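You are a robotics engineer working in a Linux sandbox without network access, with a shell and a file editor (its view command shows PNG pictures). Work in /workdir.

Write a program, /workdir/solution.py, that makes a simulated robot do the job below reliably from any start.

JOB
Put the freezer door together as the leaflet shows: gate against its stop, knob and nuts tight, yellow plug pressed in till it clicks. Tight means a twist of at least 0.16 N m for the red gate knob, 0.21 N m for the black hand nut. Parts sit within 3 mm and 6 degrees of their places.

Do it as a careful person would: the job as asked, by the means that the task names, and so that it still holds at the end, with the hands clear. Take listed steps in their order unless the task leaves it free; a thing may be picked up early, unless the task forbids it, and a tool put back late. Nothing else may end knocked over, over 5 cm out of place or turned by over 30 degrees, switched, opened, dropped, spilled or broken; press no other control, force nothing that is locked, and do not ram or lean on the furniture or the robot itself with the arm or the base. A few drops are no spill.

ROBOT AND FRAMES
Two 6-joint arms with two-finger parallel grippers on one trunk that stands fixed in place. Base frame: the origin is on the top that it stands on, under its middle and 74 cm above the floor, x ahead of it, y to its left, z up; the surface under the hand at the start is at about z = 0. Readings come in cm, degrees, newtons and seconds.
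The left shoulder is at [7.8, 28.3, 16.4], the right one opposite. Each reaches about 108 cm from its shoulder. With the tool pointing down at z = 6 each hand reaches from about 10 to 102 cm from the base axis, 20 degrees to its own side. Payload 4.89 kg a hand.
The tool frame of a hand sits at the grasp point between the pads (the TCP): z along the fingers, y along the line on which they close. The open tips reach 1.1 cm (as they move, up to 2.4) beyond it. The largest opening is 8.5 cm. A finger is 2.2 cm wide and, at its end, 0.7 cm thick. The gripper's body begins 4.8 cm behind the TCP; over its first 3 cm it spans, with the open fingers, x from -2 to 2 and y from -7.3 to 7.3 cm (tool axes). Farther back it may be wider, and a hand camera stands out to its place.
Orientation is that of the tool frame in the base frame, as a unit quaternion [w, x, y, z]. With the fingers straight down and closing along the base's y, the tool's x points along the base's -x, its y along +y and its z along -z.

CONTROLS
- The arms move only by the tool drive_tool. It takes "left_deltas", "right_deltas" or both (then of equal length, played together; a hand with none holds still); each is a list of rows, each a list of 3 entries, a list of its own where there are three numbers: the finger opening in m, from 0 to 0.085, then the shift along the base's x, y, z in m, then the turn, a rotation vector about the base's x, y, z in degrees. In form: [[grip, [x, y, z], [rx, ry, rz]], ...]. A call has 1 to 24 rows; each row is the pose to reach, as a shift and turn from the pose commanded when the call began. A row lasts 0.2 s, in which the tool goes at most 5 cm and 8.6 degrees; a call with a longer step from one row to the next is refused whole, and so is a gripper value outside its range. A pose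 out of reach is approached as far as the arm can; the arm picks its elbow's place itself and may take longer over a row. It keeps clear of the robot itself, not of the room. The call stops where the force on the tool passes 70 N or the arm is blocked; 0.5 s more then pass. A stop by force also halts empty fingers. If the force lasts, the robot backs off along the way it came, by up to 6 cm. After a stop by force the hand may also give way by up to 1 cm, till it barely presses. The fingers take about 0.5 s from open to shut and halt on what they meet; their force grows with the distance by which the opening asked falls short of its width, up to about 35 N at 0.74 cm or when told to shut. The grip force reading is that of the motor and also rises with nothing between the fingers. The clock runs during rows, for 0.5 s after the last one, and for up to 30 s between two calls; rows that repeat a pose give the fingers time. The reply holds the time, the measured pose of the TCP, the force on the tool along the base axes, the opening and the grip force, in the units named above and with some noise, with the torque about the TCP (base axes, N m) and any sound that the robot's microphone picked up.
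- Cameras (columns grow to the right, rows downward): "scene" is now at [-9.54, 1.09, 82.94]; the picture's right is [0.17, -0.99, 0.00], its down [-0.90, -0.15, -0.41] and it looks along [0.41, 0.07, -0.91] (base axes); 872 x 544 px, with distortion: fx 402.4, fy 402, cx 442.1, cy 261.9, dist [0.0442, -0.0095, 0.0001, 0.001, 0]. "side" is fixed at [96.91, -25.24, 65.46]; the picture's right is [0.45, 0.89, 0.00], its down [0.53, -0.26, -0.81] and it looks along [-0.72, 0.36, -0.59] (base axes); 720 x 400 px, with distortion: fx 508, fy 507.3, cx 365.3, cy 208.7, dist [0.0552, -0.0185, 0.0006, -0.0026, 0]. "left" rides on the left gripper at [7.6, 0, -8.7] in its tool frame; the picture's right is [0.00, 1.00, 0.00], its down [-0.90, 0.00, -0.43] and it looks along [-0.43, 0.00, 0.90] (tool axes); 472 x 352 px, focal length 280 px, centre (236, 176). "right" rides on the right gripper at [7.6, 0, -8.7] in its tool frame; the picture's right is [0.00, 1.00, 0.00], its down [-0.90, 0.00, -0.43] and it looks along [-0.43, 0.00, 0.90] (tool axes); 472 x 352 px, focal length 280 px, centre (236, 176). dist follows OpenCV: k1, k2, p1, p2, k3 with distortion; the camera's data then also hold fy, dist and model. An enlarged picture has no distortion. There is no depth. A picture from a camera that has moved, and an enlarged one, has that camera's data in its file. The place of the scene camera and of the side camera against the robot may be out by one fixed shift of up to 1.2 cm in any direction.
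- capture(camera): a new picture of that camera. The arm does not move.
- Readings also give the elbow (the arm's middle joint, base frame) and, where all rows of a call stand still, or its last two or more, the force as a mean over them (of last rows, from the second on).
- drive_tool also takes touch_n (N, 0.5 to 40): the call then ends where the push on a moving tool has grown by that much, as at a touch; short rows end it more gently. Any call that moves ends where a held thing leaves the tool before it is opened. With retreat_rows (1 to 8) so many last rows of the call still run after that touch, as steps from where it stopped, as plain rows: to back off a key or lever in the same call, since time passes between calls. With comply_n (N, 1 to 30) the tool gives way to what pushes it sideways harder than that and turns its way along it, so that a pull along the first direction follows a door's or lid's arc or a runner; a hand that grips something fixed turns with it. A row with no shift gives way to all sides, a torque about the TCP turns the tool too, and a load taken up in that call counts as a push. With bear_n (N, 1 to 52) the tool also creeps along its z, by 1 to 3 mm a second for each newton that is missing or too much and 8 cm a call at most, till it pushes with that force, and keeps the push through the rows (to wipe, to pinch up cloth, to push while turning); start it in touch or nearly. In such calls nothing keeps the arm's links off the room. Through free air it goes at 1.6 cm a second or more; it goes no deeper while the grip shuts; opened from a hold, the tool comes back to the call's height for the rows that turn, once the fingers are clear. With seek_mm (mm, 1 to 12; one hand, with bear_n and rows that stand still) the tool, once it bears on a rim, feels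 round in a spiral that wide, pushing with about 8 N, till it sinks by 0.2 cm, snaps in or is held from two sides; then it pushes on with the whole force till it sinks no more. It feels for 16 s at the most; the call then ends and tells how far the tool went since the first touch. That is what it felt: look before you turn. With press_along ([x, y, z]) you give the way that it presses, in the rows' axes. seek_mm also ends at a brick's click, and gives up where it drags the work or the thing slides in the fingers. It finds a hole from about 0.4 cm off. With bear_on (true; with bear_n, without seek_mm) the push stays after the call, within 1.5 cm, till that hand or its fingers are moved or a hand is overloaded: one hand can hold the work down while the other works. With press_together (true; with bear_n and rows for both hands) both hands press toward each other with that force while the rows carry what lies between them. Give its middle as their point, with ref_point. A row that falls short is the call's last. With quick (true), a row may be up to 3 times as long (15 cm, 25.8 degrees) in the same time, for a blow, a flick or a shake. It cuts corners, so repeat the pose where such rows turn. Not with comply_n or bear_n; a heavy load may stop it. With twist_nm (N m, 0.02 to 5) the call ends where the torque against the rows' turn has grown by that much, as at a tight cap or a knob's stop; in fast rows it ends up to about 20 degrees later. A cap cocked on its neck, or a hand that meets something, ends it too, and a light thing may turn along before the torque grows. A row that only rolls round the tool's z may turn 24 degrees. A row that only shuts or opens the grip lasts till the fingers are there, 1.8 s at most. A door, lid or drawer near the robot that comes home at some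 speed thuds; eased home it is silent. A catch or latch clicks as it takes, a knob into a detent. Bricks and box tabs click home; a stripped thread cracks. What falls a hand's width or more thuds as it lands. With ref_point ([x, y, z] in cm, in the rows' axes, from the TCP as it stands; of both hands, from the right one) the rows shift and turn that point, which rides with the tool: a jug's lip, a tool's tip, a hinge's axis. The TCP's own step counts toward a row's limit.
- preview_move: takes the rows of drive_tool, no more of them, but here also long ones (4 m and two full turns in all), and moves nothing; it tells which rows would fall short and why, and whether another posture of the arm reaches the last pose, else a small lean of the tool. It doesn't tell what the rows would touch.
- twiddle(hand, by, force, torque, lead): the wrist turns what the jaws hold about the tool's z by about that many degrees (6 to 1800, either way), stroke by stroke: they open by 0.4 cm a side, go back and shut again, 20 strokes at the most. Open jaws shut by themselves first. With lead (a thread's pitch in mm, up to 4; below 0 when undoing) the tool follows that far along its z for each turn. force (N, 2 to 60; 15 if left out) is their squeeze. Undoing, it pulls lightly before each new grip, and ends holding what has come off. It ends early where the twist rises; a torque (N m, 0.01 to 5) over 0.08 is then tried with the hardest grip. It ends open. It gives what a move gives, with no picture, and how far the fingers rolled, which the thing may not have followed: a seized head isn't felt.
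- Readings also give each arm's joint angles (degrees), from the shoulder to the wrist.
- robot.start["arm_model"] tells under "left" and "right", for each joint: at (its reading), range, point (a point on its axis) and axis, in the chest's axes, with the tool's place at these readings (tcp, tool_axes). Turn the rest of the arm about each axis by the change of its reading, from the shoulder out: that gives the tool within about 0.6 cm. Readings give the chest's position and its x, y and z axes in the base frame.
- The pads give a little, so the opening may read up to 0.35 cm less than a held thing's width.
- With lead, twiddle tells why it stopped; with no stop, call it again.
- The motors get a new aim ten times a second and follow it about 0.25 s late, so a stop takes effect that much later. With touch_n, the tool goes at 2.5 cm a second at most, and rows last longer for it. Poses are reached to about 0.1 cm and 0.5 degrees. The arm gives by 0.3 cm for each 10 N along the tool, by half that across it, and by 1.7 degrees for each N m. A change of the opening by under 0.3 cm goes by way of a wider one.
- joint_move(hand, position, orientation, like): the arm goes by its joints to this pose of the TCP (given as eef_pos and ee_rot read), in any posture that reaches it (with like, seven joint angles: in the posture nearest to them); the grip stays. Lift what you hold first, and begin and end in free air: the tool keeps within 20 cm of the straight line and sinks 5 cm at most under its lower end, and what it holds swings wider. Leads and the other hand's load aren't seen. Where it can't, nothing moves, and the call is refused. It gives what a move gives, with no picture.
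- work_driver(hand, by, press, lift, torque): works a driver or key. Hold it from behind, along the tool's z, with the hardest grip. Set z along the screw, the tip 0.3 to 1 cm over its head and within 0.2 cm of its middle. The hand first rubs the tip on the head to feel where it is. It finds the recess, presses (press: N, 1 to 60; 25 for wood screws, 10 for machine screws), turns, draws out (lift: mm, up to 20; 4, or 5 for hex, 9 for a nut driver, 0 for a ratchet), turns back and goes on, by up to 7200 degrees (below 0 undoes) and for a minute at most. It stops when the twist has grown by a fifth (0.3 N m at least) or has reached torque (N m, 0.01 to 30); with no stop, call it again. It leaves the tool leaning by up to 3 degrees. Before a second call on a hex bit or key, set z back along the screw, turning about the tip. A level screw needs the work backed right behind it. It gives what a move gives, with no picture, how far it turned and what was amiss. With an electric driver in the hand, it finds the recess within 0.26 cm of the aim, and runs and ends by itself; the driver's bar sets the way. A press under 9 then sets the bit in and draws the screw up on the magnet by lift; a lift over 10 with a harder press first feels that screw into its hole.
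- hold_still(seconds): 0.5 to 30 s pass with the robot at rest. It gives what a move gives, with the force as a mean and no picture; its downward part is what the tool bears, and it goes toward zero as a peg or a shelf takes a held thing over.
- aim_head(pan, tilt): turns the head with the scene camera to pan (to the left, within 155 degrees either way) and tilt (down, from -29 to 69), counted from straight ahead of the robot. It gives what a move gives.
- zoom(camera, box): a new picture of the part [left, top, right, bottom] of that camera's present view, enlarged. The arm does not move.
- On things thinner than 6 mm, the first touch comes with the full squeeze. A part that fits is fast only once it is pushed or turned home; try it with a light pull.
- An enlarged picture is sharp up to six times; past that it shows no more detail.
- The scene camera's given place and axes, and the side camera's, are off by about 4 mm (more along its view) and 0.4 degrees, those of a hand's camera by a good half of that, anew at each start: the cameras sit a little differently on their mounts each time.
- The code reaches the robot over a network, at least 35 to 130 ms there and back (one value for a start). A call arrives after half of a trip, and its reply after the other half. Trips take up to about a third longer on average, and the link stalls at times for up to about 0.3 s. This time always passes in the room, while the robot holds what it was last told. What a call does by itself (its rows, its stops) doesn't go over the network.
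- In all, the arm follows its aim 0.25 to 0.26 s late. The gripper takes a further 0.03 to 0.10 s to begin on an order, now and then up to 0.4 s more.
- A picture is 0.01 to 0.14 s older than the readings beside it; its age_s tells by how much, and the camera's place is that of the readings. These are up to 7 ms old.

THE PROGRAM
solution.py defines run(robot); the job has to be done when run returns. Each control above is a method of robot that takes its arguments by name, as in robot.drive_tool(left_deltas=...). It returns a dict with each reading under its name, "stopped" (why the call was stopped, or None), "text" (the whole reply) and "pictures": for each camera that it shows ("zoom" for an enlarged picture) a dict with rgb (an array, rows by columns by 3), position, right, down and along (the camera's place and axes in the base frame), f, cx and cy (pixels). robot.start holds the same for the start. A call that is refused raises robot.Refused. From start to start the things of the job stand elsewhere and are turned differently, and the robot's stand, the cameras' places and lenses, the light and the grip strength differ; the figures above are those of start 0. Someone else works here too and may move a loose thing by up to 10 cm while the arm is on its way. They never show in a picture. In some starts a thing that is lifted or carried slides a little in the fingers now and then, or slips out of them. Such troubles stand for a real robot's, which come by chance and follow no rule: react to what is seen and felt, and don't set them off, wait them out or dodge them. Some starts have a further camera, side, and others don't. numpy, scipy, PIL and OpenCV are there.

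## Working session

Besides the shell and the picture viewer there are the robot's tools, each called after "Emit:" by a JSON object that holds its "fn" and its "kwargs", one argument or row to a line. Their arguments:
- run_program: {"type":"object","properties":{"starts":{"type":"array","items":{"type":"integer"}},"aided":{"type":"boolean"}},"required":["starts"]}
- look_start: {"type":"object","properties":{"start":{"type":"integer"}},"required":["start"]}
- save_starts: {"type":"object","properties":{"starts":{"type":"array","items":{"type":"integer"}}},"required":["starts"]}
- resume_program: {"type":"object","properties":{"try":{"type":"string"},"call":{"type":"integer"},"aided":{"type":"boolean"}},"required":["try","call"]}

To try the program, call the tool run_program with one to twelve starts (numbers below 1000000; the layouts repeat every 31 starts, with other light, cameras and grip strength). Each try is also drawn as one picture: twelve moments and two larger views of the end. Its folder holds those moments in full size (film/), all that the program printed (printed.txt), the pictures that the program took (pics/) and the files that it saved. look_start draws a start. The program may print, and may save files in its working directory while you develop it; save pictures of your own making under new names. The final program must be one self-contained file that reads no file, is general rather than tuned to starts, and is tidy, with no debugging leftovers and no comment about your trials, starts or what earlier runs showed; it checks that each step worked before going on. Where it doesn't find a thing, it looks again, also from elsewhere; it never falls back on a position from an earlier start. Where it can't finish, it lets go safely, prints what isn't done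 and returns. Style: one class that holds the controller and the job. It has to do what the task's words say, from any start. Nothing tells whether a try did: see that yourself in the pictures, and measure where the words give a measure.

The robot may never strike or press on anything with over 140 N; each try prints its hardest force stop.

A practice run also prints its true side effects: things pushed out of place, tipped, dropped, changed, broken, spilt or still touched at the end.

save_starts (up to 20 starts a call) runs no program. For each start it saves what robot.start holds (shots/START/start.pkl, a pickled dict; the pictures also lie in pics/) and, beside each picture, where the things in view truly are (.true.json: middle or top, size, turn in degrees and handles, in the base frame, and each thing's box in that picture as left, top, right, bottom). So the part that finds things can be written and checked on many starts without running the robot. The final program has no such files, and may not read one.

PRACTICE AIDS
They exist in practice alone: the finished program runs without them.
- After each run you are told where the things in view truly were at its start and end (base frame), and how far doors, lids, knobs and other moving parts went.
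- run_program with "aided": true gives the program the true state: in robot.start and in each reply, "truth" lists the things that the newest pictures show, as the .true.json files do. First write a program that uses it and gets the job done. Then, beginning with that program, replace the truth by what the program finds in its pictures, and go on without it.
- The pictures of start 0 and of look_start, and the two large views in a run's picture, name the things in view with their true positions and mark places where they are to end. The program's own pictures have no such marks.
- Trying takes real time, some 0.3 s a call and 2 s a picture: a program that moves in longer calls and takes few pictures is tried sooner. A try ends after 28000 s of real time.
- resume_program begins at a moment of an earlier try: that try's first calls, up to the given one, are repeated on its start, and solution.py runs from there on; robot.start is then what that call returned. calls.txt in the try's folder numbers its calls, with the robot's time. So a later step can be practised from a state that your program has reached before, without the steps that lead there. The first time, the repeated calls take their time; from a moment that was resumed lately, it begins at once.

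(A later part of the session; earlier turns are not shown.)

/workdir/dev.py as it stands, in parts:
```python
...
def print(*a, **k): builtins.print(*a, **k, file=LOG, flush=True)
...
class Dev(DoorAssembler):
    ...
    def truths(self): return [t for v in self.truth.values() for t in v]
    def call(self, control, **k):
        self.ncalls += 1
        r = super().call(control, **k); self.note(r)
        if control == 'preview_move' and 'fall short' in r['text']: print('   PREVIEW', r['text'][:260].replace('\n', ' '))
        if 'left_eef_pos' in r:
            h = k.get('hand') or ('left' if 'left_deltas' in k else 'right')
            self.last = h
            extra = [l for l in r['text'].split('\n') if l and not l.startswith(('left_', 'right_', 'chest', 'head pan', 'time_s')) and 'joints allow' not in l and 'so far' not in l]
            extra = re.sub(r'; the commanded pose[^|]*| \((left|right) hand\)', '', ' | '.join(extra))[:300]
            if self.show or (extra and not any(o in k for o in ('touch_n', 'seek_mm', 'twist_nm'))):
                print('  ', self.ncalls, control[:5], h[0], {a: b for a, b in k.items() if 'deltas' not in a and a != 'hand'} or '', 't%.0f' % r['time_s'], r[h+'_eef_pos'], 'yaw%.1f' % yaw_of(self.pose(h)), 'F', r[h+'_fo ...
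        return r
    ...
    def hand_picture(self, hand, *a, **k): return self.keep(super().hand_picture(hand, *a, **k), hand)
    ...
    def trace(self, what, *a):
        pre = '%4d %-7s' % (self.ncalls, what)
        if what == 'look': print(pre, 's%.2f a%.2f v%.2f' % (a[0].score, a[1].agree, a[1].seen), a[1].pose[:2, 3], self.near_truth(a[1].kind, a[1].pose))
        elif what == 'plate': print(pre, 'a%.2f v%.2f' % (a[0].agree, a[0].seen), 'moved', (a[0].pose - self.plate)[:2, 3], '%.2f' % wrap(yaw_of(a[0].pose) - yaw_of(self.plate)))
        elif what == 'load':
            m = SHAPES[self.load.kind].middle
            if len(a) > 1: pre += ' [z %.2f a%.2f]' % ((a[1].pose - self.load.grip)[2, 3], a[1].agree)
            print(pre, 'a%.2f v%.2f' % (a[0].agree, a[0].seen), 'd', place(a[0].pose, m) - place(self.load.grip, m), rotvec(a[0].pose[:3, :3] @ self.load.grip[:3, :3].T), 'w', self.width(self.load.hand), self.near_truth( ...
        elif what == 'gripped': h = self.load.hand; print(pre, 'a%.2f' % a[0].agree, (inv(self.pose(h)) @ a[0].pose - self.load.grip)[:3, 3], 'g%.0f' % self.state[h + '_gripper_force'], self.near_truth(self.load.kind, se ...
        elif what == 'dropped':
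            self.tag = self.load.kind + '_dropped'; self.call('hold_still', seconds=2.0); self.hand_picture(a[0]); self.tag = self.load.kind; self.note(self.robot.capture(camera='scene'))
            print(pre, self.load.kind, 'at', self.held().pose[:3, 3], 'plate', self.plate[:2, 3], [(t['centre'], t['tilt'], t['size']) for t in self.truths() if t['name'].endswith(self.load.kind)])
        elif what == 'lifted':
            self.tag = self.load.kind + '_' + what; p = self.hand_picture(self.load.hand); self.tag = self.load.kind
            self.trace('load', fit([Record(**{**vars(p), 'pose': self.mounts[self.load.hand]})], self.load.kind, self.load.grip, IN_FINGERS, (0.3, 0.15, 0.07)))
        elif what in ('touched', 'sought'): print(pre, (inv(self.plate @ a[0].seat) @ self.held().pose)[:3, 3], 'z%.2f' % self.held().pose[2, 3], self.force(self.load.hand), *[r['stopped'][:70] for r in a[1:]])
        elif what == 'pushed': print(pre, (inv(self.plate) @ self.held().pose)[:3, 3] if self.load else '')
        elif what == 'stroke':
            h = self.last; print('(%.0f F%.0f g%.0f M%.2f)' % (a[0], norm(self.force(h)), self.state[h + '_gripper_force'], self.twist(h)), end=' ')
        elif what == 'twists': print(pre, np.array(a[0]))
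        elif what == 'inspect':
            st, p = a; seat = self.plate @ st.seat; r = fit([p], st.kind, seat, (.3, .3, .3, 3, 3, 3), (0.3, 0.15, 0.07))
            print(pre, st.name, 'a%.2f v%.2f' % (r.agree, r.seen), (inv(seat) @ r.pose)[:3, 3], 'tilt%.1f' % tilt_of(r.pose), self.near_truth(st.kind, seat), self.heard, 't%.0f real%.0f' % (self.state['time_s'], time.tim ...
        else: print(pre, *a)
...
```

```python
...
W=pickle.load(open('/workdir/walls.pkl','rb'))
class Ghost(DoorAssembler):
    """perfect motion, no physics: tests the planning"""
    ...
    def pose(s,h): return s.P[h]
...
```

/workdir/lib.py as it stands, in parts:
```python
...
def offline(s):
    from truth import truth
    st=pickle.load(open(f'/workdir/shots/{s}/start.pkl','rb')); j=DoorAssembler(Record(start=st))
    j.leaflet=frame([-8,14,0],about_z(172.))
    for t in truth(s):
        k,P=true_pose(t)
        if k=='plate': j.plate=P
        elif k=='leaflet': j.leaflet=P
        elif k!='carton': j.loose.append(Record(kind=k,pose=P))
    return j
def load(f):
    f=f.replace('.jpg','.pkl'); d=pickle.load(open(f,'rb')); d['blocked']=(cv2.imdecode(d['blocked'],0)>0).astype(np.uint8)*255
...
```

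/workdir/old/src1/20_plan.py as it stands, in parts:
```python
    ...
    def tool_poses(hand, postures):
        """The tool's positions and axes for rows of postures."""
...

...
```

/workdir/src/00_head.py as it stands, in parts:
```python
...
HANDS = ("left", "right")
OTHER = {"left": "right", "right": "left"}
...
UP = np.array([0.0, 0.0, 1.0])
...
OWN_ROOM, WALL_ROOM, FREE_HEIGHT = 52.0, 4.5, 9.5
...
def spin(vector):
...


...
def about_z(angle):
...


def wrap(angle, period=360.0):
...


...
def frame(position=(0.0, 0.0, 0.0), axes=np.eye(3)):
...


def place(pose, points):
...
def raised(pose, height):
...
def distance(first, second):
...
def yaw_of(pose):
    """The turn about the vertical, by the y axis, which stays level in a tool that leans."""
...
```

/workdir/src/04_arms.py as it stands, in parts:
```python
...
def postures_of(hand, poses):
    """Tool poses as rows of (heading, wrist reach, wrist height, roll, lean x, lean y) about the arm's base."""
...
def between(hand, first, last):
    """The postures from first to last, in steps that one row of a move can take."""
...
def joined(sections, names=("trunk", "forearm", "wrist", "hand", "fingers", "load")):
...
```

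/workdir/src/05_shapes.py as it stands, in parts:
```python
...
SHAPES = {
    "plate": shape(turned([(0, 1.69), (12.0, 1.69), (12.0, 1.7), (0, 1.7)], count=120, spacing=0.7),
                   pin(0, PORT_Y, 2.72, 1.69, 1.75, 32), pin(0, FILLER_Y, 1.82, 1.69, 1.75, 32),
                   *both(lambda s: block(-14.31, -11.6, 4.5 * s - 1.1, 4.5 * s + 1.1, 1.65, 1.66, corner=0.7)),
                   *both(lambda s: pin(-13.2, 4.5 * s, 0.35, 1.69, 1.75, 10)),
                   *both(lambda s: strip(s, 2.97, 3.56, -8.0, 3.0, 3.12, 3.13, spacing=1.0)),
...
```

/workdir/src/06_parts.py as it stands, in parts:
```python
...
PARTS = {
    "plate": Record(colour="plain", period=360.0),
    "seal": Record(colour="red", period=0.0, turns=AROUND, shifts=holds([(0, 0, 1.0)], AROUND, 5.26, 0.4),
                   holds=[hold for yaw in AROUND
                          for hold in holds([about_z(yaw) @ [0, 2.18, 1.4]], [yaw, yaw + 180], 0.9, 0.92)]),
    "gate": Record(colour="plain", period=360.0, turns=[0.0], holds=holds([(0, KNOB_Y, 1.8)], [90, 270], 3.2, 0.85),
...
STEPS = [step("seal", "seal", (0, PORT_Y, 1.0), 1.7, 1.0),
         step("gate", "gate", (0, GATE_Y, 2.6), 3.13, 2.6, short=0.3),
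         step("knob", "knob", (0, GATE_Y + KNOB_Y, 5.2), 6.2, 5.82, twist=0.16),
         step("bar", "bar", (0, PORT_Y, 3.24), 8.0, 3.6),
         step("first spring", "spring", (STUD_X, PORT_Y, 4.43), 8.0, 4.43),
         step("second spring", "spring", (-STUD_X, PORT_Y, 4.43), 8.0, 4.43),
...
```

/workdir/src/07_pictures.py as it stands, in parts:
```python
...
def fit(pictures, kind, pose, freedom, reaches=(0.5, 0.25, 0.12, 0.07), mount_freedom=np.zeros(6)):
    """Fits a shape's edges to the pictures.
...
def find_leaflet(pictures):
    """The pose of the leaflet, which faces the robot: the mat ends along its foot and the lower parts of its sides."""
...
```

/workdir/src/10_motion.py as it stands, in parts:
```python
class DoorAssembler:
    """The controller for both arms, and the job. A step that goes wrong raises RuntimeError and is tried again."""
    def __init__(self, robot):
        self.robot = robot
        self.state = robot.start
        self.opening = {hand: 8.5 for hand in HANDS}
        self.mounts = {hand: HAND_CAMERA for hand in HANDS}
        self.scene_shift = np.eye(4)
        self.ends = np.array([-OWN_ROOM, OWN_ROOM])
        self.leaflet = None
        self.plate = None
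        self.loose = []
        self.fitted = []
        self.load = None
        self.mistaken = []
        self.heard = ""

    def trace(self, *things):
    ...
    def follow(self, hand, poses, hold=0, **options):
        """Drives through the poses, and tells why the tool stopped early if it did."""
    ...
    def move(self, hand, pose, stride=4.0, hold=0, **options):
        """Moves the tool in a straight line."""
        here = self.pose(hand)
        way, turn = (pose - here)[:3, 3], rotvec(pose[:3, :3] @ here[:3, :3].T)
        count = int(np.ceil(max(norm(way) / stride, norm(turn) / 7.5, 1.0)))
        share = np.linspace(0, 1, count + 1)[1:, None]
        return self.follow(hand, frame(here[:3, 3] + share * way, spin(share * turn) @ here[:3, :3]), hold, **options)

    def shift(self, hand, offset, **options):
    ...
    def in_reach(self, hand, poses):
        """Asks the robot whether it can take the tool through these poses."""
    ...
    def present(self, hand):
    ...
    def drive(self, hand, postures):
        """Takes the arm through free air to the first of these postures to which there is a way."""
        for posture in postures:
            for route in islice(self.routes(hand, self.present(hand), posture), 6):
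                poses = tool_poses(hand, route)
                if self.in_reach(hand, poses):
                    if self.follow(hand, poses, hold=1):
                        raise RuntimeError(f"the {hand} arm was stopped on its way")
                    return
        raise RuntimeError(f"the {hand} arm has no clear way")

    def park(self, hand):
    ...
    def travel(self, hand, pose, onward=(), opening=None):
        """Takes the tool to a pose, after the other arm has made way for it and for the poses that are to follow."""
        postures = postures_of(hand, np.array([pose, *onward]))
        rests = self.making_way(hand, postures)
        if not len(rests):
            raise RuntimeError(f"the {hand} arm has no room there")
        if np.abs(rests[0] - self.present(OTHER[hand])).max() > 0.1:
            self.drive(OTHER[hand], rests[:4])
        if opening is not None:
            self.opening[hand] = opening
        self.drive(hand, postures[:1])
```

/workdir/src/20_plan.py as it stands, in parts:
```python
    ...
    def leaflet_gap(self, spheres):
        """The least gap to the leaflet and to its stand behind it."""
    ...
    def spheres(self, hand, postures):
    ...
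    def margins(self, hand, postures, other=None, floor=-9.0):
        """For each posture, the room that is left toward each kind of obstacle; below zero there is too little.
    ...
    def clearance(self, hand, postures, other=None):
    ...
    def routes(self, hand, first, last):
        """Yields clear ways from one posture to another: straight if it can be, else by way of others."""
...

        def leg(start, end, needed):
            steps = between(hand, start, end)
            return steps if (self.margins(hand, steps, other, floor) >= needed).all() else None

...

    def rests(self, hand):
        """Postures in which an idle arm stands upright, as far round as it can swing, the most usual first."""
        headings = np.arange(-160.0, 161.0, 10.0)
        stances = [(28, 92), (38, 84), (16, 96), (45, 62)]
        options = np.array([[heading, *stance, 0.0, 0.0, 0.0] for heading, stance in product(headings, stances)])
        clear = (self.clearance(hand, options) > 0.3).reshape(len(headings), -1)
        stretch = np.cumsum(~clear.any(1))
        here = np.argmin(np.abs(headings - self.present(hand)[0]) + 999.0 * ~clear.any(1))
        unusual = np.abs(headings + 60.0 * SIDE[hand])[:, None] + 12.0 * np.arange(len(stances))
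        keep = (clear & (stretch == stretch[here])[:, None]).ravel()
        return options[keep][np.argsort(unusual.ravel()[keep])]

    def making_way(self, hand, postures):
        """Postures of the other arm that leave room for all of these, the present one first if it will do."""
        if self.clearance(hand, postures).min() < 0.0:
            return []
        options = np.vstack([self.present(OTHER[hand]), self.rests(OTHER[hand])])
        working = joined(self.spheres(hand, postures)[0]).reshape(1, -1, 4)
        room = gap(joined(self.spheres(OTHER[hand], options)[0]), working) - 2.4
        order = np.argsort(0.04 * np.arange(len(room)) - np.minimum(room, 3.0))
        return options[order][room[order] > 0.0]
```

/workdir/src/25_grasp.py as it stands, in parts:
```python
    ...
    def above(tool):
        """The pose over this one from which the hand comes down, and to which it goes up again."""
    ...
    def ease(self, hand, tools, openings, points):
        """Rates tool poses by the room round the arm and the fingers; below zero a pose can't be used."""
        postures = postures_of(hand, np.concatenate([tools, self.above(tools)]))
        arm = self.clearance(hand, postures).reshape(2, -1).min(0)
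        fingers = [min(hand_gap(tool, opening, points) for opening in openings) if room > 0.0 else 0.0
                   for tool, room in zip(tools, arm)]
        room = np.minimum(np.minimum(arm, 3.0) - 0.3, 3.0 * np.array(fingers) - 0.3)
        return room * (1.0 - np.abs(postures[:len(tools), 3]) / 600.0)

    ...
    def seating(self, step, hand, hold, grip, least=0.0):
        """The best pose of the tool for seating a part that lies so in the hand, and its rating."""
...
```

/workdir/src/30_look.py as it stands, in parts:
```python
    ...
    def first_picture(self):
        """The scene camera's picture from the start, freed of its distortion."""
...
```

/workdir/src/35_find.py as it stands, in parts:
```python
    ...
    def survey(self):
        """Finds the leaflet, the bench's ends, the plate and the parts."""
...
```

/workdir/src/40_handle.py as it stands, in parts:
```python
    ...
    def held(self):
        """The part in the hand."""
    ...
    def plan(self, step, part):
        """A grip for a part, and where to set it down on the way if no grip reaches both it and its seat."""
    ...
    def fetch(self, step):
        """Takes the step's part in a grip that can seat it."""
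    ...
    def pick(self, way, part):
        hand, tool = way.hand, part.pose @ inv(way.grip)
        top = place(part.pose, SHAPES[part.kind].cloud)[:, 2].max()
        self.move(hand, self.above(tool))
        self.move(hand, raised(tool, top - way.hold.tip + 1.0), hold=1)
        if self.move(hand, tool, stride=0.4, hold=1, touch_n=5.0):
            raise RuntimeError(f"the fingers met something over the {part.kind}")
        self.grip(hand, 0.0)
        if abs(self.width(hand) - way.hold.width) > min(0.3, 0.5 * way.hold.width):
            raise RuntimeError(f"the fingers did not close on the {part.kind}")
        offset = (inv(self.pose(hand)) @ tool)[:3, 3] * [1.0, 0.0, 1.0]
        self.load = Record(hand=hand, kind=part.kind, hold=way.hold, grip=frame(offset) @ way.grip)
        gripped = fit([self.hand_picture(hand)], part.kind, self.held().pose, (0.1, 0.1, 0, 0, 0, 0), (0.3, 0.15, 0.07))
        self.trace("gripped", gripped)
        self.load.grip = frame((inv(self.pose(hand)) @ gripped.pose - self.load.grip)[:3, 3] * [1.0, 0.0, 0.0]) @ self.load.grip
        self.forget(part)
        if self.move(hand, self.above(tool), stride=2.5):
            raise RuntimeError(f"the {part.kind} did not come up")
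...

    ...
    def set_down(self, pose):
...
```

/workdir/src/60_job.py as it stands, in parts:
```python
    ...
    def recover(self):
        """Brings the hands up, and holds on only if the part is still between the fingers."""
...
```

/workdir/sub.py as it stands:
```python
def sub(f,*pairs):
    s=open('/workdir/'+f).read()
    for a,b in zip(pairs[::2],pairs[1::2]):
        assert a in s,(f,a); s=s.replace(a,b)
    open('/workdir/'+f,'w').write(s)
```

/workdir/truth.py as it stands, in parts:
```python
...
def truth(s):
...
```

View /workdir/start0/pics/000_scene.png

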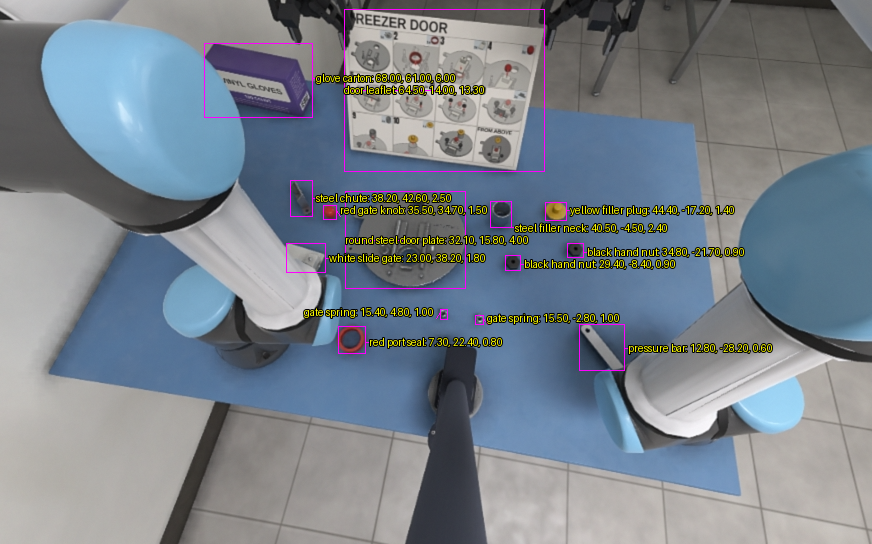

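```bash
cd /workdir && for s in 7 10 12; do echo == $s; cut -c1-230 runs/026_start$s/log.txt | tail -32; done; ls runs/026_start1/ | head -20; sed -n 310,320p runs/026_start1/calls.txt | cut -c1-300
```

```text
== 7
  42 look    s0.81 a0.95 v1.00 [ 3.29 10.2 ] err[-0.01  0.   -0.02] yaw0 tilt0
  42 PICK seal left lean0 w0.9
  47 gripped a0.69 [-0.01  0.   -0.  ] g26 err[-0.    0.01 -0.03] yaw0 tilt1
  49 load    a0.87 v0.53 d [-0.02 -0.01 -0.07] [ 0.02 -1.64  0.  ] w 0.9 err[ 0.06 -0.07 -0.01] yaw0 tilt1
  54 load    [z -0.18 a0.76] a0.73 v0.54 d [-0.02  0.   -0.15] [ 0.02 -1.11  0.  ] w 0.9 err[-0.01 -0.03 -0.08] yaw0 tilt1
  54 plate   a0.93 v0.55 moved [-0.01  0.01] 0.28
  57 touched [-0.07  0.08  0.69] z1.69 [-1.2 -0.2 -0.2]
  58 sought  [0.12 0.01 0.22] z1.22 [-0.9  1.5  2.1] stopped in row 3 (left hand): it sank and bears again, or is held from
  58 TROUBLE the seal does not go in
  65 load    [z 0.03 a0.73] a0.75 v0.54 d [-0.02 -0.    0.05] [ 0.03 -1.5   0.  ] w 0.9 err[-0.01 -0.04  0.06] yaw0 tilt1
  65 plate   a0.92 v0.56 moved [ 0.02 -0.02] -0.06
  68 touched [0.02 0.01 0.16] z1.16 [-0.4 -0.4 -1. ]
  72 plate   a0.90 v0.53 moved [-0.    0.01] 0.04
  72 inspect seal a0.91 v1.00 [ 0.05 -0.03 -0.09] tilt0.8 err[ 0.07  0.01 -0.02] yaw0 tilt0  t109 real176
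  76 look    s0.81 a0.94 v1.00 [33.74 46.31] err[-0.06  0.01 -0.  ] yaw0 tilt0
  76 PICK gate left lean0 w3.2
  81 gripped a0.95 [ 0.01 -0.01 -0.  ] g25 err[ 0.01 -0.01 -0.01] yaw-0 tilt0
  83 load    a0.94 v0.67 d [0.   0.   0.04] [ 0.03 -0.09 -0.3 ] w 3.2 err[-0.06  0.    0.01] yaw-1 tilt1
  86 load    [z 0.09 a0.87] a0.93 v0.67 d [-0.   -0.01  0.07] [ 0.14 -0.35 -0.34] w 3.2 err[-0.01  0.02 -0.04] yaw-1 tilt1
  86 plate   a0.77 v0.43 moved [ 0.01 -0.03] 0.02
  89 touched [0.   0.3  0.04] z2.64 [-0.2 -1.   1.2]
  90 pushed  [-0.04 -3.44  2.62]
  94 plate   a0.86 v0.71 moved [0.   0.04] 0.02
  94 inspect gate a0.92 v1.00 [ 0.02  0.08 -0.13] tilt0.5 err[-0.01  0.03 -0.  ] yaw-0 tilt0  t143 real219
  97 look    s0.87 a0.96 v1.00 [31.9  25.68] err[ 0.   -0.02 -0.05] yaw0 tilt0
  97 PICK knob left lean0 w2.9
 102 gripped a0.86 [0.03 0.04 0.  ] g26 err[ 0.01 -0.01 -0.05] yaw0 tilt0
 104 load    a0.94 v0.60 d [-0.13  0.01  0.2 ] [ 0.   -0.41 -0.  ] w 2.9 err[ 0.01  0.04 -0.03] yaw0 tilt0
 107 load    [z 0.06 a0.76] a0.77 v0.58 d [-0.04  0.    0.11] [ 0.01 -0.16  0.  ] w 2.9 err[ 0.02 -0.05  0.02] yaw0 tilt0
 107 plate   a0.79 v0.46 moved [-0.   -0.02] -0.11
 110 touched [-0.04 -0.    0.92] z6.12 [0.2 0.4 1. ]
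== 10
  64 load    [z 0.02 a0.64] a0.87 v0.55 d [-0.04 -0.01  0.16] [-0.01 -2.54  0.  ] w 0.83 err[-0.05 -0.02  0.14] yaw0 tilt0
  64 plate   a0.93 v0.56 moved [-0.01  0.01] -0.00
  67 touched [-0.02 -0.04  0.21] z1.21 [-0.6 -0.9  0.2]
  68 sought  [-0.05  0.1   0.2 ] z1.20 [-0.4  0.6  0.7] stopped in row 3 (left hand): it sank and bears again, or is held from
  68 TROUBLE the seal does not go in
  74 load    [z -0.03 a0.66] a0.83 v0.54 d [-0.04 -0.01  0.13] [-0.01 -2.88  0.  ] w 0.83 err[-0.04  0.01  0.17] yaw0 tilt1
  74 plate   a0.94 v0.56 moved [-0.01  0.03] -0.03
  77 touched [0.08 0.02 0.19] z1.19 [ 0.6 -0.6  0.4]
  78 sought  [-0.05 -0.06  0.16] z1.16 [-0.6  0.8  0.4] stopped in row 3 (left hand): it sank and bears again, or is held from
  82 plate   a0.90 v0.53 moved [ 0.   -0.02] 0.06
  82 inspect seal a0.91 v1.00 [ 0.   -0.1  -0.05] tilt1.1 err[-0.04 -0.02 -0.02] yaw0 tilt0  t133 real217
  86 look    s0.78 a0.90 v1.00 [39.49 31.94] err[-0.01  0.04  0.  ] yaw-0 tilt0
  86 PICK gate left lean0 w3.2
  91 gripped a0.91 [ 0.02  0.02 -0.  ] g39 err[-0.05  0.04 -0.  ] yaw-0 tilt0
  93 load    a0.94 v0.68 d [-0.01  0.01 -0.01] [-0.08  0.35  0.04] w 3.19 err[ 0.    0.02 -0.  ] yaw0 tilt0
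  96 load    [z 0.02 a0.95] a0.96 v0.68 d [0.01 0.01 0.02] [-0.06 -0.04  0.1 ] w 3.19 err[ 0.06 -0.03  0.04] yaw0 tilt0
  96 plate   a0.80 v0.41 moved [0.01 0.06] -0.22
  99 touched [ 0.03  0.29 -0.02] z2.58 [ 0.2 -0.5  1.2]
 100 pushed  [ 0.02 -3.46  2.62]
 104 plate   a0.82 v0.70 moved [ 0.01 -0.04] 0.03
 104 inspect gate a0.91 v1.00 [ 0.02  0.09 -0.11] tilt0.5 err[ 0.09 -0.06 -0.  ] yaw-0 tilt0  t166 real256
 109 look    s0.86 a0.96 v1.00 [28.74 28.73] err[ 0.04  0.03 -0.05] yaw0 tilt0
 109 PICK knob right lean0 w2.9
 113 TROUBLE the fingers did not close on the knob
 121 look    s0.64 a1.00 v0.79 [23.54 21.36] err[ 0.04 -0.04 -0.05] yaw0 tilt0
 124 look    s0.86 a0.96 v1.00 [23.55 21.45] err[ 0.05  0.05 -0.05] yaw0 tilt0
 124 PICK knob right lean0 w2.9
 129 gripped a0.71 [ 0.   -0.01 -0.  ] g39 err[ 0.07  0.1  -0.05] yaw0 tilt0
 131 load    a0.88 v0.57 d [-0.06 -0.    0.12] [-0.   -1.32  0.  ] w 2.86 err[0.05 0.1  0.03] yaw0 tilt0
 134 load    [z 0.06 a0.76] a0.79 v0.57 d [ 0.   -0.    0.06] [-0.01 -1.15 -0.  ] w 2.86 err[ 0.01  0.   -0.03] yaw0 tilt0
 134 plate   a0.84 v0.48 moved [-0.02  0.01] 0.45
 137 touched [-0.01 -0.02  0.98] z6.18 [-0.2 -0.3  1.1]
== 12
  47 gripped a0.71 [0.04 0.08 0.  ] g35 err[ 0.05  0.06 -0.1 ] yaw0 tilt3
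  49 load    a0.66 v0.55 d [ 0.04  0.01 -0.13] [ 0.   -5.28  0.  ] w 0.85 err[ 0.08  0.05 -0.14] yaw0 tilt2
  52 load    [z -0.07 a0.45] a0.72 v0.56 d [ 0.09  0.   -0.17] [-0.05 -4.42 -0.  ] w 0.85 err[ 0.04  0.1  -0.05] yaw0 tilt2
  52 plate   a0.79 v0.55 moved [0.02 0.01] 0.16
  55 touched [-0.06 -0.04  0.02] z1.02 [-0.7 -0.3  0.4]
  59 plate   a0.80 v0.57 moved [-0.06 -0.01] -0.16
  59 inspect seal a0.87 v1.00 [-0.02 -0.02 -0.2 ] tilt2.1 err[-0.07  0.03 -0.01] yaw0 tilt0  t78 real133
  64 look    s0.78 a0.89 v1.00 [ 3.18 18.64] err[0.08 0.04 0.  ] yaw0 tilt0
  64 PICK gate right lean0 w3.2
  69 gripped a0.76 [-0.01 -0.04  0.  ] g35 err[-0.01  0.01 -0.02] yaw-0 tilt0
  71 load    a0.89 v0.73 d [-0.05 -0.02  0.06] [ 0.08  1.92 -0.44] w 3.18 err[ 0.01 -0.01  0.03] yaw-0 tilt0
  74 load    [z 0.10 a0.65] a0.91 v0.69 d [-0.01 -0.03  0.1 ] [ 0.29 -0.09 -0.39] w 3.18 err[0.02 0.07 0.05] yaw0 tilt1
  74 plate   a0.75 v0.42 moved [ 0.06 -0.  ] 0.03
  77 touched [0.01 0.17 0.06] z2.66 [-0.2  0.5 -0.1]
  78 pushed  [ 0.01 -3.45  2.62]
  82 plate   a0.78 v0.70 moved [0.01 0.01] -0.05
  82 inspect gate a0.91 v1.00 [ 0.04  0.06 -0.07] tilt0.3 err[-0.01  0.04  0.  ] yaw0 tilt0  t108 real173
  85 look    s0.83 a0.98 v1.00 [40.47 14.46] err[ 0.07 -0.04 -0.05] yaw0 tilt0
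  85 PICK knob left lean0 w2.9
  90 gripped a0.74 [ 0.05 -0.02  0.  ] g35 err[ 0.04  0.02 -0.05] yaw0 tilt0
  92 load    a0.91 v0.55 d [-0.14 -0.01  0.15] [-0.   -3.76  0.01] w 2.86 err[-0.01  0.01  0.03] yaw0 tilt0
  97 load    [z -0.17 a0.55] a1.00 v0.55 d [-0.09 -0.    0.07] [ 0.   -5.34 -0.  ] w 2.86 err[-0.06  0.   -0.04] yaw0 tilt0
  97 plate   a0.86 v0.60 moved [-0.01 -0.01] -0.35
 100 touched [ 0.09 -0.03  1.17] z6.37 [-0.4 -0.2  0.5]
 101 sought  [-0.26  0.03  0.92] z6.12 [ 0.9 -0.4  1.3] stopped in row 3 (left hand): it sank and bears again, or is held from
 101 TROUBLE the knob does not go in
 108 load    [z 0.18 a0.84] a0.94 v0.53 d [-0.03 -0.    0.21] [-0.   -3.16  0.  ] w 2.86 err[0.   0.07 0.2 ] yaw0 tilt2
 108 plate   a0.78 v0.42 moved [ 0.01 -0.  ] 0.00
 110 TROUBLE the knob met something over its seat
 117 load    [z -0.21 a0.67] a0.69 v0.53 d [ 0.06  0.   -0.25] [ 0.   -1.84 -0.  ] w 2.86 err[-0.08  0.13  0.03] yaw0 tilt41
 117 plate   a0.76 v0.60 moved [-0.01 -0.01] 0.07
 120 touched [-0.06  0.05  1.22] z6.42 [-0.3  0.7 -0.2]
calls.txt
film
film.png
log.txt
p001_scene_.jpg
p001_scene_.pkl
p002_left_.jpg
p002_left_.pkl
p003_left_.jpg
p003_left_.pkl
p004_left_.jpg
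p004_left_.pkl
p005_left_.jpg
p005_left_.pkl
p006_right_.jpg
p006_right_.pkl
p007_right_.jpg
p007_right_.pkl
p008_right_.jpg
p008_right_.pkl
310 527.7 s drive_tool
311 527.9 s preview_move
312 532.4 s drive_tool
313 532.5 s zoom
314 533.5 s drive_tool
315 534.9 s drive_tool
316 536.3 s drive_tool
317 537.8 s drive_tool
318 539.0 s drive_tool
319 540.2 s drive_tool
320 542.5 s drive_tool
```

```bash
cd /workdir && cat > t_r2.py <<'E'
from ghost import *
g=Ghost(2); g.leaflet=frame([-8,8.8,0],about_z(174.)); 
p=load(sorted(glob.glob('runs/026_start2/p*fail.pkl'))[0])
g.P=dict(p.tools); g.ends=W[2].copy(); print(g.ends, g.state['head pan, tilt'])
for h in HANDS: print(h,g.present(h))
part=[q for q in g.loose if q.kind=='seal'][0]; way,stop=g.plan(STEPS[0],part); tool=part.pose@inv(way.grip)
last=postures_of(way.hand,g.above(tool)[None])[0]; print(way.hand,stop,last)
st=between(way.hand,g.present(way.hand),last); M=g.margins(way.hand,st,g.present(OTHER[way.hand]),FREE_HEIGHT); print(M.min(0)); print(M.min(1))
t0=time.time(); print(len(list(islice(g.routes(way.hand,g.present(way.hand),last),6))),time.time()-t0)
print(g.making_way(way.hand,postures_of(way.hand,np.array([g.above(tool),tool])))[:8])
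E
./py t_r2.py; grep -h -A3 "PICK knob" runs/02[56]*/log.txt | head -0; for f in runs/02[56]*/log.txt; do awk '/PICK knob/{k=1} /inspect knob/{k=0} k&&/touched|sought/{print FILENAME, $0}' $f | cut -c6-90; done; cut -c1-200 runs/026_start2/log.txt | head
```

```text
[-65.  66.] [18.2, 69.6]
left [-40.36  28.39  91.82   0.38  -0.08   0.21]
right [99.89 27.94 91.89  0.25  0.16 -0.01]
left None [-79.51  67.28  39.2    2.51   0.    -0.  ]
[21.19 25.   28.46  8.15  8.45 -0.47 11.39 27.72 14.95  3.45 99.    1.75]
[ 1.16  0.78  0.45  0.15 -0.09 -0.28 -0.41 -0.47 -0.47 -0.4  -0.26 -0.06  0.2   0.51  0.87  1.27  1.71  1.75]
0 1.925147533416748
[[ 99.89  27.94  91.89   0.25   0.16  -0.01]
 [100.    28.    92.     0.     0.     0.  ]
 [ 70.    38.    84.     0.     0.     0.  ]
 [ 80.    16.    96.     0.     0.     0.  ]
 [ 70.    16.    96.     0.     0.     0.  ]
 [110.    28.    92.     0.     0.     0.  ]
 [ 90.    16.    96.     0.     0.     0.  ]
 [120.    28.    92.     0.     0.     0.  ]]
026_start1/log.txt  112 touched [-0.03  0.05  0.59] z5.79 [-0.7  0.3  0.4]
026_start10/log.txt  137 touched [-0.01 -0.02  0.98] z6.18 [-0.2 -0.3  1.1]
026_start12/log.txt  100 touched [ 0.09 -0.03  1.17] z6.37 [-0.4 -0.2  0.5]
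026_start12/log.txt  101 sought  [-0.26  0.03  0.92] z6.12 [ 0.9 -0.4  1.3] stopped i
026_start12/log.txt  120 touched [-0.06  0.05  1.22] z6.42 [-0.3  0.7 -0.2]
026_start3/log.txt  100 touched [0.03 0.07 0.61] z5.81 [0.3 0.4 0.6]
026_start7/log.txt  110 touched [-0.04 -0.    0.92] z6.12 [0.2 0.4 1. ]
026_start9/log.txt  120 touched [-0.03  0.09  0.71] z5.91 [ 1.5  0.6 -0.6]
  42 TROUBLE the left arm has no clear way
  46 TROUBLE the left arm has no clear way
  50 TROUBLE the left arm has no clear way
  54 TROUBLE the left arm has no clear way
  58 TROUBLE the left arm has no clear way
```

```bash
cd /workdir && cat > t_load.py <<'E'
from lib import *
import collections
out=collections.defaultdict(list)
def zfit(p,kind,grip,free=(0.02,0,0.3,0,0,0)):
    h=p.cam; q=Record(**{**vars(p),'pose':p.mounts[h]})
    starts=frame(np.outer([0,.3,-.3,.6,-.6,.9],UP))@grip
    fits=[fit([q],kind,s,free,(0.2,0.1,0.06)) for s in starts]
    return max(fits,key=lambda o:o.agree-0.1*distance(o.pose,grip))
for d in sorted(glob.glob('runs/026_start*')):
    fs=sorted(glob.glob(d+'/p*.pkl'))
    for i,f in enumerate(fs):
        if f.endswith('lifted.pkl') and i+1<len(fs):
            g,l,u=load(fs[i-1]),load(f),load(fs[i+1])
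            if u.load is None or g.load is None: continue
            k=g.load.kind; h=g.cam; T=g.tools[h]
            r=fit([g],k,T@g.load.grip,(0.15,0.15,0,0,0,0),(0.3,0.15,0.07))
            grip=inv(T)@r.pose
            a=zfit(u,k,l.load.grip); z0=zfit(g,k,grip); b=zfit(u,k,grip); c=zfit(l,k,grip)
            out[k].append([(a.pose-l.load.grip)[2,3],(z0.pose-grip)[2,3],(c.pose-grip)[2,3],(b.pose-grip)[2,3],a.agree,b.agree,(grip-g.load.grip)[1,3]])
for k,v in out.items():
    print(k); print(np.array(v).T)
E
./py t_load.py
```

```text
seal
[[-0.11 -0.23 -0.24 -0.07 -0.15 -0.22 -0.17 -0.32 -0.08 -0.14]
 [ 0.01 -0.   -0.07 -0.    0.04 -0.05 -0.   -0.03 -0.02 -0.07]
 [-0.06 -0.19 -0.16  0.05  0.07 -0.08 -0.07 -0.05 -0.35 -0.11]
 [-0.02  0.02  0.11  0.02 -0.12 -0.09 -0.15 -0.05 -0.3  -0.09]
 [ 0.74  0.64  0.62  0.46  0.71  0.69  0.77  0.69  0.29  0.75]
 [ 0.69  0.61  0.63  0.64  0.72  0.68  0.77  0.8   0.3   0.86]
 [-0.04 -0.02  0.06  0.08  0.01 -0.1  -0.   -0.12 -0.07 -0.04]]
gate
[[-0.17  0.02  0.09 -0.1   0.06  0.05]
 [ 0.09 -0.02  0.07  0.02  0.03  0.02]
 [-0.26 -0.    0.13  0.1   0.04  0.03]
 [-0.16  0.01  0.09 -0.1   0.07  0.05]
 [ 0.62  0.97  0.63  0.69  0.88  0.95]
 [ 0.65  0.97  0.8   0.73  0.94  0.95]
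 [ 0.02  0.02 -0.04 -0.03 -0.01  0.02]]
knob
[[ 0.02  0.06 -0.17 -0.16  0.06 -0.01]
 [ 0.02  0.02  0.03  0.02  0.02 -0.  ]
 [-0.24  0.06 -0.24 -0.12  0.04 -0.04]
 [ 0.02  0.09  0.02  0.04  0.23 -0.03]
 [ 0.58  0.76  0.55  0.59  0.76  0.84]
 [ 0.58  0.76  0.59  0.61  0.69  0.91]
 [ 0.01  0.01 -0.03 -0.01 -0.04  0.01]]
bar
[[ 0.01 -0.08  0.01  0.02]
 [ 0.01 -0.    0.   -0.  ]
 [ 0.01 -0.75  0.01  0.01]
 [ 0.01 -0.08 -0.    0.  ]
 [ 0.89  0.1   0.88  0.8 ]
 [ 0.87  0.11  0.95  0.88]
 [ 0.02 -0.02 -0.02  0.03]]
spring
[[ 0.03 -0.07 -0.06  0.58  0.01  0.55 -0.2   0.03]
 [ 0.36 -0.04  0.01  0.53 -0.    0.   -0.02  0.35]
 [ 0.36 -0.04  0.01  0.57  0.01  0.04 -0.05  0.01]
 [ 0.02 -0.05 -0.05  0.02  0.01  0.55 -0.19  0.03]
 [ 0.73  0.8   0.65  0.82  0.84  0.74  0.81  0.79]
 [ 0.73  0.62  0.71  0.77  0.82  0.74  0.83  0.82]
 [ 0.   -0.03 -0.01 -0.03 -0.01 -0.01  0.    0.02]]
nut
[[-0.02  0.01  0.01 -0.   -0.   -0.01  0.   -0.  ]
 [ 0.02 -0.01  0.01  0.    0.    0.   -0.    0.  ]
 [ 0.03 -0.01  0.01  0.    0.    0.01  0.   -0.  ]
 [ 0.03 -0.01  0.01  0.   -0.    0.01  0.   -0.01]
 [ 0.71  0.82  0.77  0.87  0.83  0.76  0.    0.89]
 [ 0.82  0.82  0.79  0.8   0.87  1.    0.    0.92]
 [ 0.02  0.   -0.   -0.01 -0.03  0.06  0.02  0.02]]
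chute
[[ 0.01  0.    0.15]
 [ 0.03  0.01 -0.02]
 [ 0.03  0.02  0.1 ]
 [ 0.01 -0.01  0.12]
 [ 0.91  0.87  0.8 ]
 [ 0.91  0.91  0.94]
 [ 0.01 -0.01  0.03]]
neck
[[ 0.03 -0.01 -0.02]
 [ 0.01 -0.01 -0.03]
 [ 0.03 -0.02 -0.02]
 [ 0.02 -0.01 -0.02]
 [ 0.75  0.87  0.88]
 [ 0.82  0.88  0.94]
 [ 0.04 -0.01  0.05]]
plug
[[ 0.06  0.04 -0.02]
 [-0.01 -0.01 -0.  ]
 [ 0.1   0.05 -0.05]
 [ 0.06  0.03  0.01]
 [ 0.71  0.76  0.73]
 [ 0.76  0.82  0.76]
 [ 0.04 -0.03  0.04]]
```

```bash
cd /workdir && cat > e1.py <<'E'
from sub import sub
s=open('src/20_plan.py').read()
a=s.index('        def leg(start, end, needed):'); b=s.index('    def rests(self, hand):')
s=s[:a]+'''        def extend(tree, posture, needed):
            for path in tree[:1] + sorted(tree[1:], key=lambda path: norm(path[-1] - posture))[:2]:
                steps = between(hand, path[-1], posture)
                if (self.margins(hand, steps, other, floor) >= needed).all():
                    tree.append(np.vstack([path, steps]))
                    return tree[-1]
            return None

        straight = extend([first[None]], last, least.min(0))
        if straight is not None:
            yield straight[1:]
        trees, random = ([first[None]], [last[None]]), np.random.default_rng(len(self.balked))
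        for spread in np.linspace(0.2, 2.5, 700):
            share = random.choice([0.0, 1.0, random.random()], 6)
            via = first + share * (last - first) + spread * random.normal(size=6) * [16, 12, 10, 20, 0, 0]
            if self.margins(hand, via, other, floor).min() > 0.2:
                head, tail = (extend(tree, via, needed) for tree, needed in zip(trees, least))
                if head is not None and tail is not None:
                    yield np.vstack([head[1:], tail[-2::-1]])

'''+s[b:]
open('src/20_plan.py','w').write(s)
sub('src/10_motion.py','''        self.mistaken = []
''','''        self.mistaken = []
        self.balked = []
''','''        return self.follow(hand, frame(here[:3, 3] + share * way, spin(share * turn) @ here[:3, :3]), hold, **options)
''','''        stopped = self.follow(hand, frame(here[:3, 3] + share * way, spin(share * turn) @ here[:3, :3]), hold, **options)
        if not stopped and distance(self.pose(hand), pose) > 0.6:
            self.balk(hand, pose, f"the {hand} arm falls short")
        return stopped

    def balk(self, hand, pose, reason):
        """Gives up a pose of the tool, so that the next try takes another."""
        self.balked.append(Record(hand=hand, pose=pose))
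        raise RuntimeError(reason)
''','''        raise RuntimeError(f"the {hand} arm has no clear way")
''','''        self.balk(hand, tool_poses(hand, postures[:1])[0], f"the {hand} arm has no clear way")
''','''            raise RuntimeError(f"the {hand} arm has no room there")
''','''            self.balk(hand, pose, f"the {hand} arm has no room there")
''')
sub('src/25_grasp.py','''        fingers = [min(''','''        for balk in self.balked:
            alike = ((tools * balk.pose)[:, :3, :3].sum(1) > [0.7, 0.7, 0.99]).all(1)
            arm[alike & (norm((tools - balk.pose)[:, :2, 3], axis=1) < 3.0) & (balk.hand == hand)] = -9.0
        fingers = [min(''')
sub('src/40_handle.py','''        self.move(hand, self.above(tool))
        self.move(hand, raised(tool, top''','''        self.move(hand, self.above(tool))
        if not self.in_reach(hand, tool[None]):
            self.balk(hand, tool, f"the {hand} hand can't get down to the {part.kind}")
        self.move(hand, raised(tool, top''','''(0.1, 0.1, 0, 0, 0, 0)''','''(0.15, 0.15, 0, 0, 0, 0)''','''self.load.grip = frame((inv(self.pose(hand)) @ gripped.pose - self.load.grip)[:3, 3] * [1.0, 0.0, 0.0]) @ self.load.grip''','''self.load.grip = inv(self.pose(hand)) @ gripped.pose''')
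sub('src/06_parts.py','[0, 2.18, 1.4]','[0, 2.22, 1.4]')
sub('dev.py',"*[r['stopped'][:70] for r in a[1:]]","*[str(r['stopped'])[28:110] for r in a[1:]]","if self.show or (extra and","if self.show or 'short' in extra or (extra and")
E
./py e1.py && ./py t_r2.py | tail -10; cat > exp_carry.py <<'E'
class Carry(Dev):
    base=None; phase=''
    def keep(self,p,cam,**k): return super().keep(p,cam,**k) if self.load is not None else p
    def rel(self):
        k=self.load.kind; T=[t for t in self.truths() if t['name'].endswith(k)]; m=place(self.held().pose,SHAPES[k].middle)
        t=min(T,key=lambda t:norm(t['centre']-m)); H=self.pose(self.load.hand)
        return np.r_[place(inv(H),np.array(t['centre'])),t['tilt'],wrap(t['yaw']-yaw_of(H))]
    def call(self,control,**k):
        r=super().call(control,**k)
        if self.load is not None and 'left_eef_pos' in r and control=='drive_tool':
            now=self.rel()
            if self.base is None: self.base=now
            d=now-self.base; d[4]=wrap(d[4]) if PARTS[self.load.kind].period else 0
            if norm(d[:3])>.17 or abs(d[3])>4 or abs(d[4])>4: print('  SLIDE',self.load.kind,self.phase,'t%.1f'%(r['time_s']-self.tlift),'z%.1f'%self.pose(self.load.hand)[2,3],d,self.count); self.base=now
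        return r
    def trace(self,what,*a):
        if what=='gripped': self.base=self.rel(); self.tlift=self.state['time_s']; self.phase='lift'
        if what in('dropped','TROUBLE'): super().trace(what,*a)
    def pick(self,way,part): return DoorAssembler.pick(self,way,part)
def run(robot):
    d=Carry(robot); d.survey(); n=0
    for st in STEPS+STEPS[:9]:
        try:
            d.tag=st.kind; d.fetch(st); h=d.load.hand; home=frame([0,0,0])@d.held().pose; home[2,3]=0; d.phase='out'
            tool=d.seating(st,h,d.load.hold,d.load.grip,-.9)[0]; d.travel(h,d.above(tool),[tool]); d.hand_picture(h); d.phase='down'
            d.move(h,raised(d.above(tool),-2),stride=.5); d.move(h,d.above(tool),stride=.5); d.phase='back'
            d.measure_load=lambda p:None
            d.set_down(home); d.loose.append(d.loose.pop(0)); n+=1; d.balked=[]
        except RuntimeError as e:
            d.trace('TROUBLE',st.name,d.phase,e); d.recover()
            if d.load is not None: break
    builtins.print('cycles',n)
E
./mk.sh exp_carry.py
```

```text
[ 1.16  0.78  0.45  0.15 -0.09 -0.28 -0.41 -0.47 -0.47 -0.4  -0.26 -0.06  0.2   0.52  0.88  1.28  1.71  1.74]
0 2.2911107540130615
[[ 99.89  27.94  91.89   0.25   0.16  -0.01]
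 [100.    28.    92.     0.     0.     0.  ]
 [ 70.    38.    84.     0.     0.     0.  ]
 [ 80.    16.    96.     0.     0.     0.  ]
 [110.    28.    92.     0.     0.     0.  ]
 [ 70.    16.    96.     0.     0.     0.  ]
 [ 90.    16.    96.     0.     0.     0.  ]
 [120.    28.    92.     0.     0.     0.  ]]
```

```bash
cd /workdir && cat >> t_r2.py <<'E'
print('----')
for reach in (20,28,36,45,55,62,67,72):
    print(reach,[ (z,round(float(g.leaflet_gap(joined(g.spheres('left',np.array([[-58.,reach,z,0,0,0]]))[0]))[0]),1)) for z in (35,45,60,75,85,92)])
s,_=g.spheres('left',np.array([[-58.,50,60,0,0,0]])); w=joined(s)[0]
gaps=[g.leaflet_gap(w[None,i:i+1])[0] for i in range(len(w))]; i=np.argmin(gaps); print(i,w[i],gaps[i]); 
from truth import truth
print([t for t in truth(2) if 'leaf' in t['name']])
E
./py t_r2.py | sed -n '/----/,$p'
```

```text
----
20 [(35, 1.0), (45, 1.0), (60, 1.0), (75, 1.0), (85, 1.0), (92, 1.0)]
28 [(35, 1.0), (45, 1.0), (60, 1.0), (75, 1.0), (85, 1.0), (92, 1.0)]
36 [(35, 1.0), (45, 1.0), (60, 1.0), (75, 1.0), (85, 1.0), (92, 1.0)]
45 [(35, 1.0), (45, 1.0), (60, 1.0), (75, 1.0), (85, 1.0), (92, 1.0)]
55 [(35, 1.0), (45, 1.0), (60, 1.0), (75, 1.0), (85, 1.0), (92, 1.0)]
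62 [(35, 1.0), (45, 1.0), (60, 1.0), (75, 1.0), (85, 1.0), (92, 1.0)]
67 [(35, 1.0), (45, 1.0), (60, 1.0), (75, 1.0), (85, 1.0), (92, 1.0)]
72 [(35, 1.0), (45, 1.0), (60, 1.0), (75, 1.0), (85, 1.0), (92, 1.0)]
7 [-7.4  33.63 16.4   6.  ] 1.0230931226950553
[]
```

View /workdir/shots/2/pics/000_scene.png

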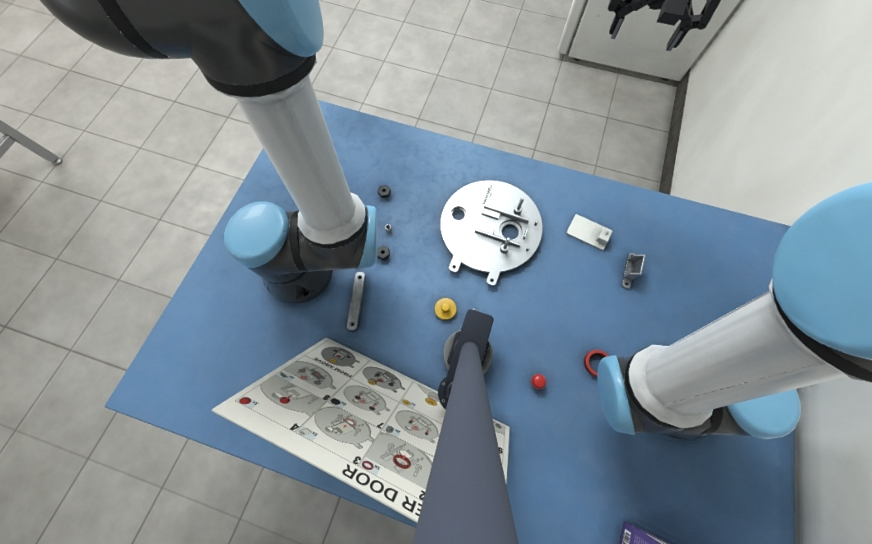

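```bash
cd /workdir && cat > e1.py <<'E'
from sub import sub
sub('lib.py',"j.leaflet=frame([-8,14,0],about_z(172.))\n","j.leaflet=None\n","    return j\n","""    if j.leaflet is None: j.leaflet=find_leaflet([j.first_picture()])
    return j
""")
sub('src/20_plan.py','''        if self.clearance(hand, postures).min() < 0.0:
            return []
''','''        swing = self.rests(hand)[:, 0]
        if self.clearance(hand, postures).min() < 0.0 or np.abs(swing - postures[0, 0]).min(initial=99.0) > 12.0:
            return []
''')
E
./py e1.py; (./py ghost.py - 0 1 2 3 4 5 6 7 8 9 10 > g1.txt 2>&1 &) ; ./py ghost.py - 11 12 13 14 15 16 17 18 19 20 > g2.txt 2>&1; sleep 20; cat g1.txt g2.txt
```

```text
0 [-52.  80.] right views 0 l20 l l35 l l l l l l l l l r l rows 504 wall4.8 7s
1 [-67.  63.] l r l l r35 l r l r l r r rows 608 wall4.6 6s
2 [-65.  66.] r35 r r r35 r r r35 r r r r r r r35 r rows 521 wall4.1 12s
3 [-71.  61.] r r l l l r r35 r l l l l r rows 527 wall5.0 7s
4 [-62.  70.] l r20 r r l l r l l l r r rows 558 wall6.1 5s
5 [-66.  65.] r r l l l l20 l l r l r r rows 488 wall8.0 6s
6 [-66.  67.] l r l l20 l r r l r r r r rows 529 wall7.4 5s
7 [-61.  69.] l l l r l l l r r r r r rows 542 wall4.7 5s
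8 [-68.  65.] l r l l r l r r l r r rows 539 wall5.1 6s
9 [-72.  61.] l35 l r l l r l r l l r r rows 564 wall5.0 8s
10 [-62.  70.] l l r l r r r r r l r rows 525 wall6.7 6s
11 [-72.  59.] l r r l l l r r r r20 l r rows 559 wall4.8 5s
12 [-71.  60.] r r l l l r35 r l r l r r rows 570 wall4.6 5s
13 [-72.  59.] r r r l l l l l l l35 l r rows 451 wall5.6 6s
14 [-78.  55.] l35 r l r l l l r20 l r r r r rows 596 wall-1.9 7s
15 [-62.  70.] r l l r r35 r l l20 l l l l r rows 508 wall4.6 7s
16 [-57.  74.] l r r r r r l r l l r rows 525 wall4.5 5s
17 [-61.  70.] r l l l l r r l l r r rows 483 wall5.0 5s
18 [-66.  64.] r r20 r l l l r r l l l l20 l r rows 590 wall7.3 7s
19 [-61.  69.] r r r r l r r l20 l l20 l l l20 l r rows 567 wall4.9 8s
20 [-67.  66.] l r r l r r r l r l l r rows 574 wall4.8 6s
```

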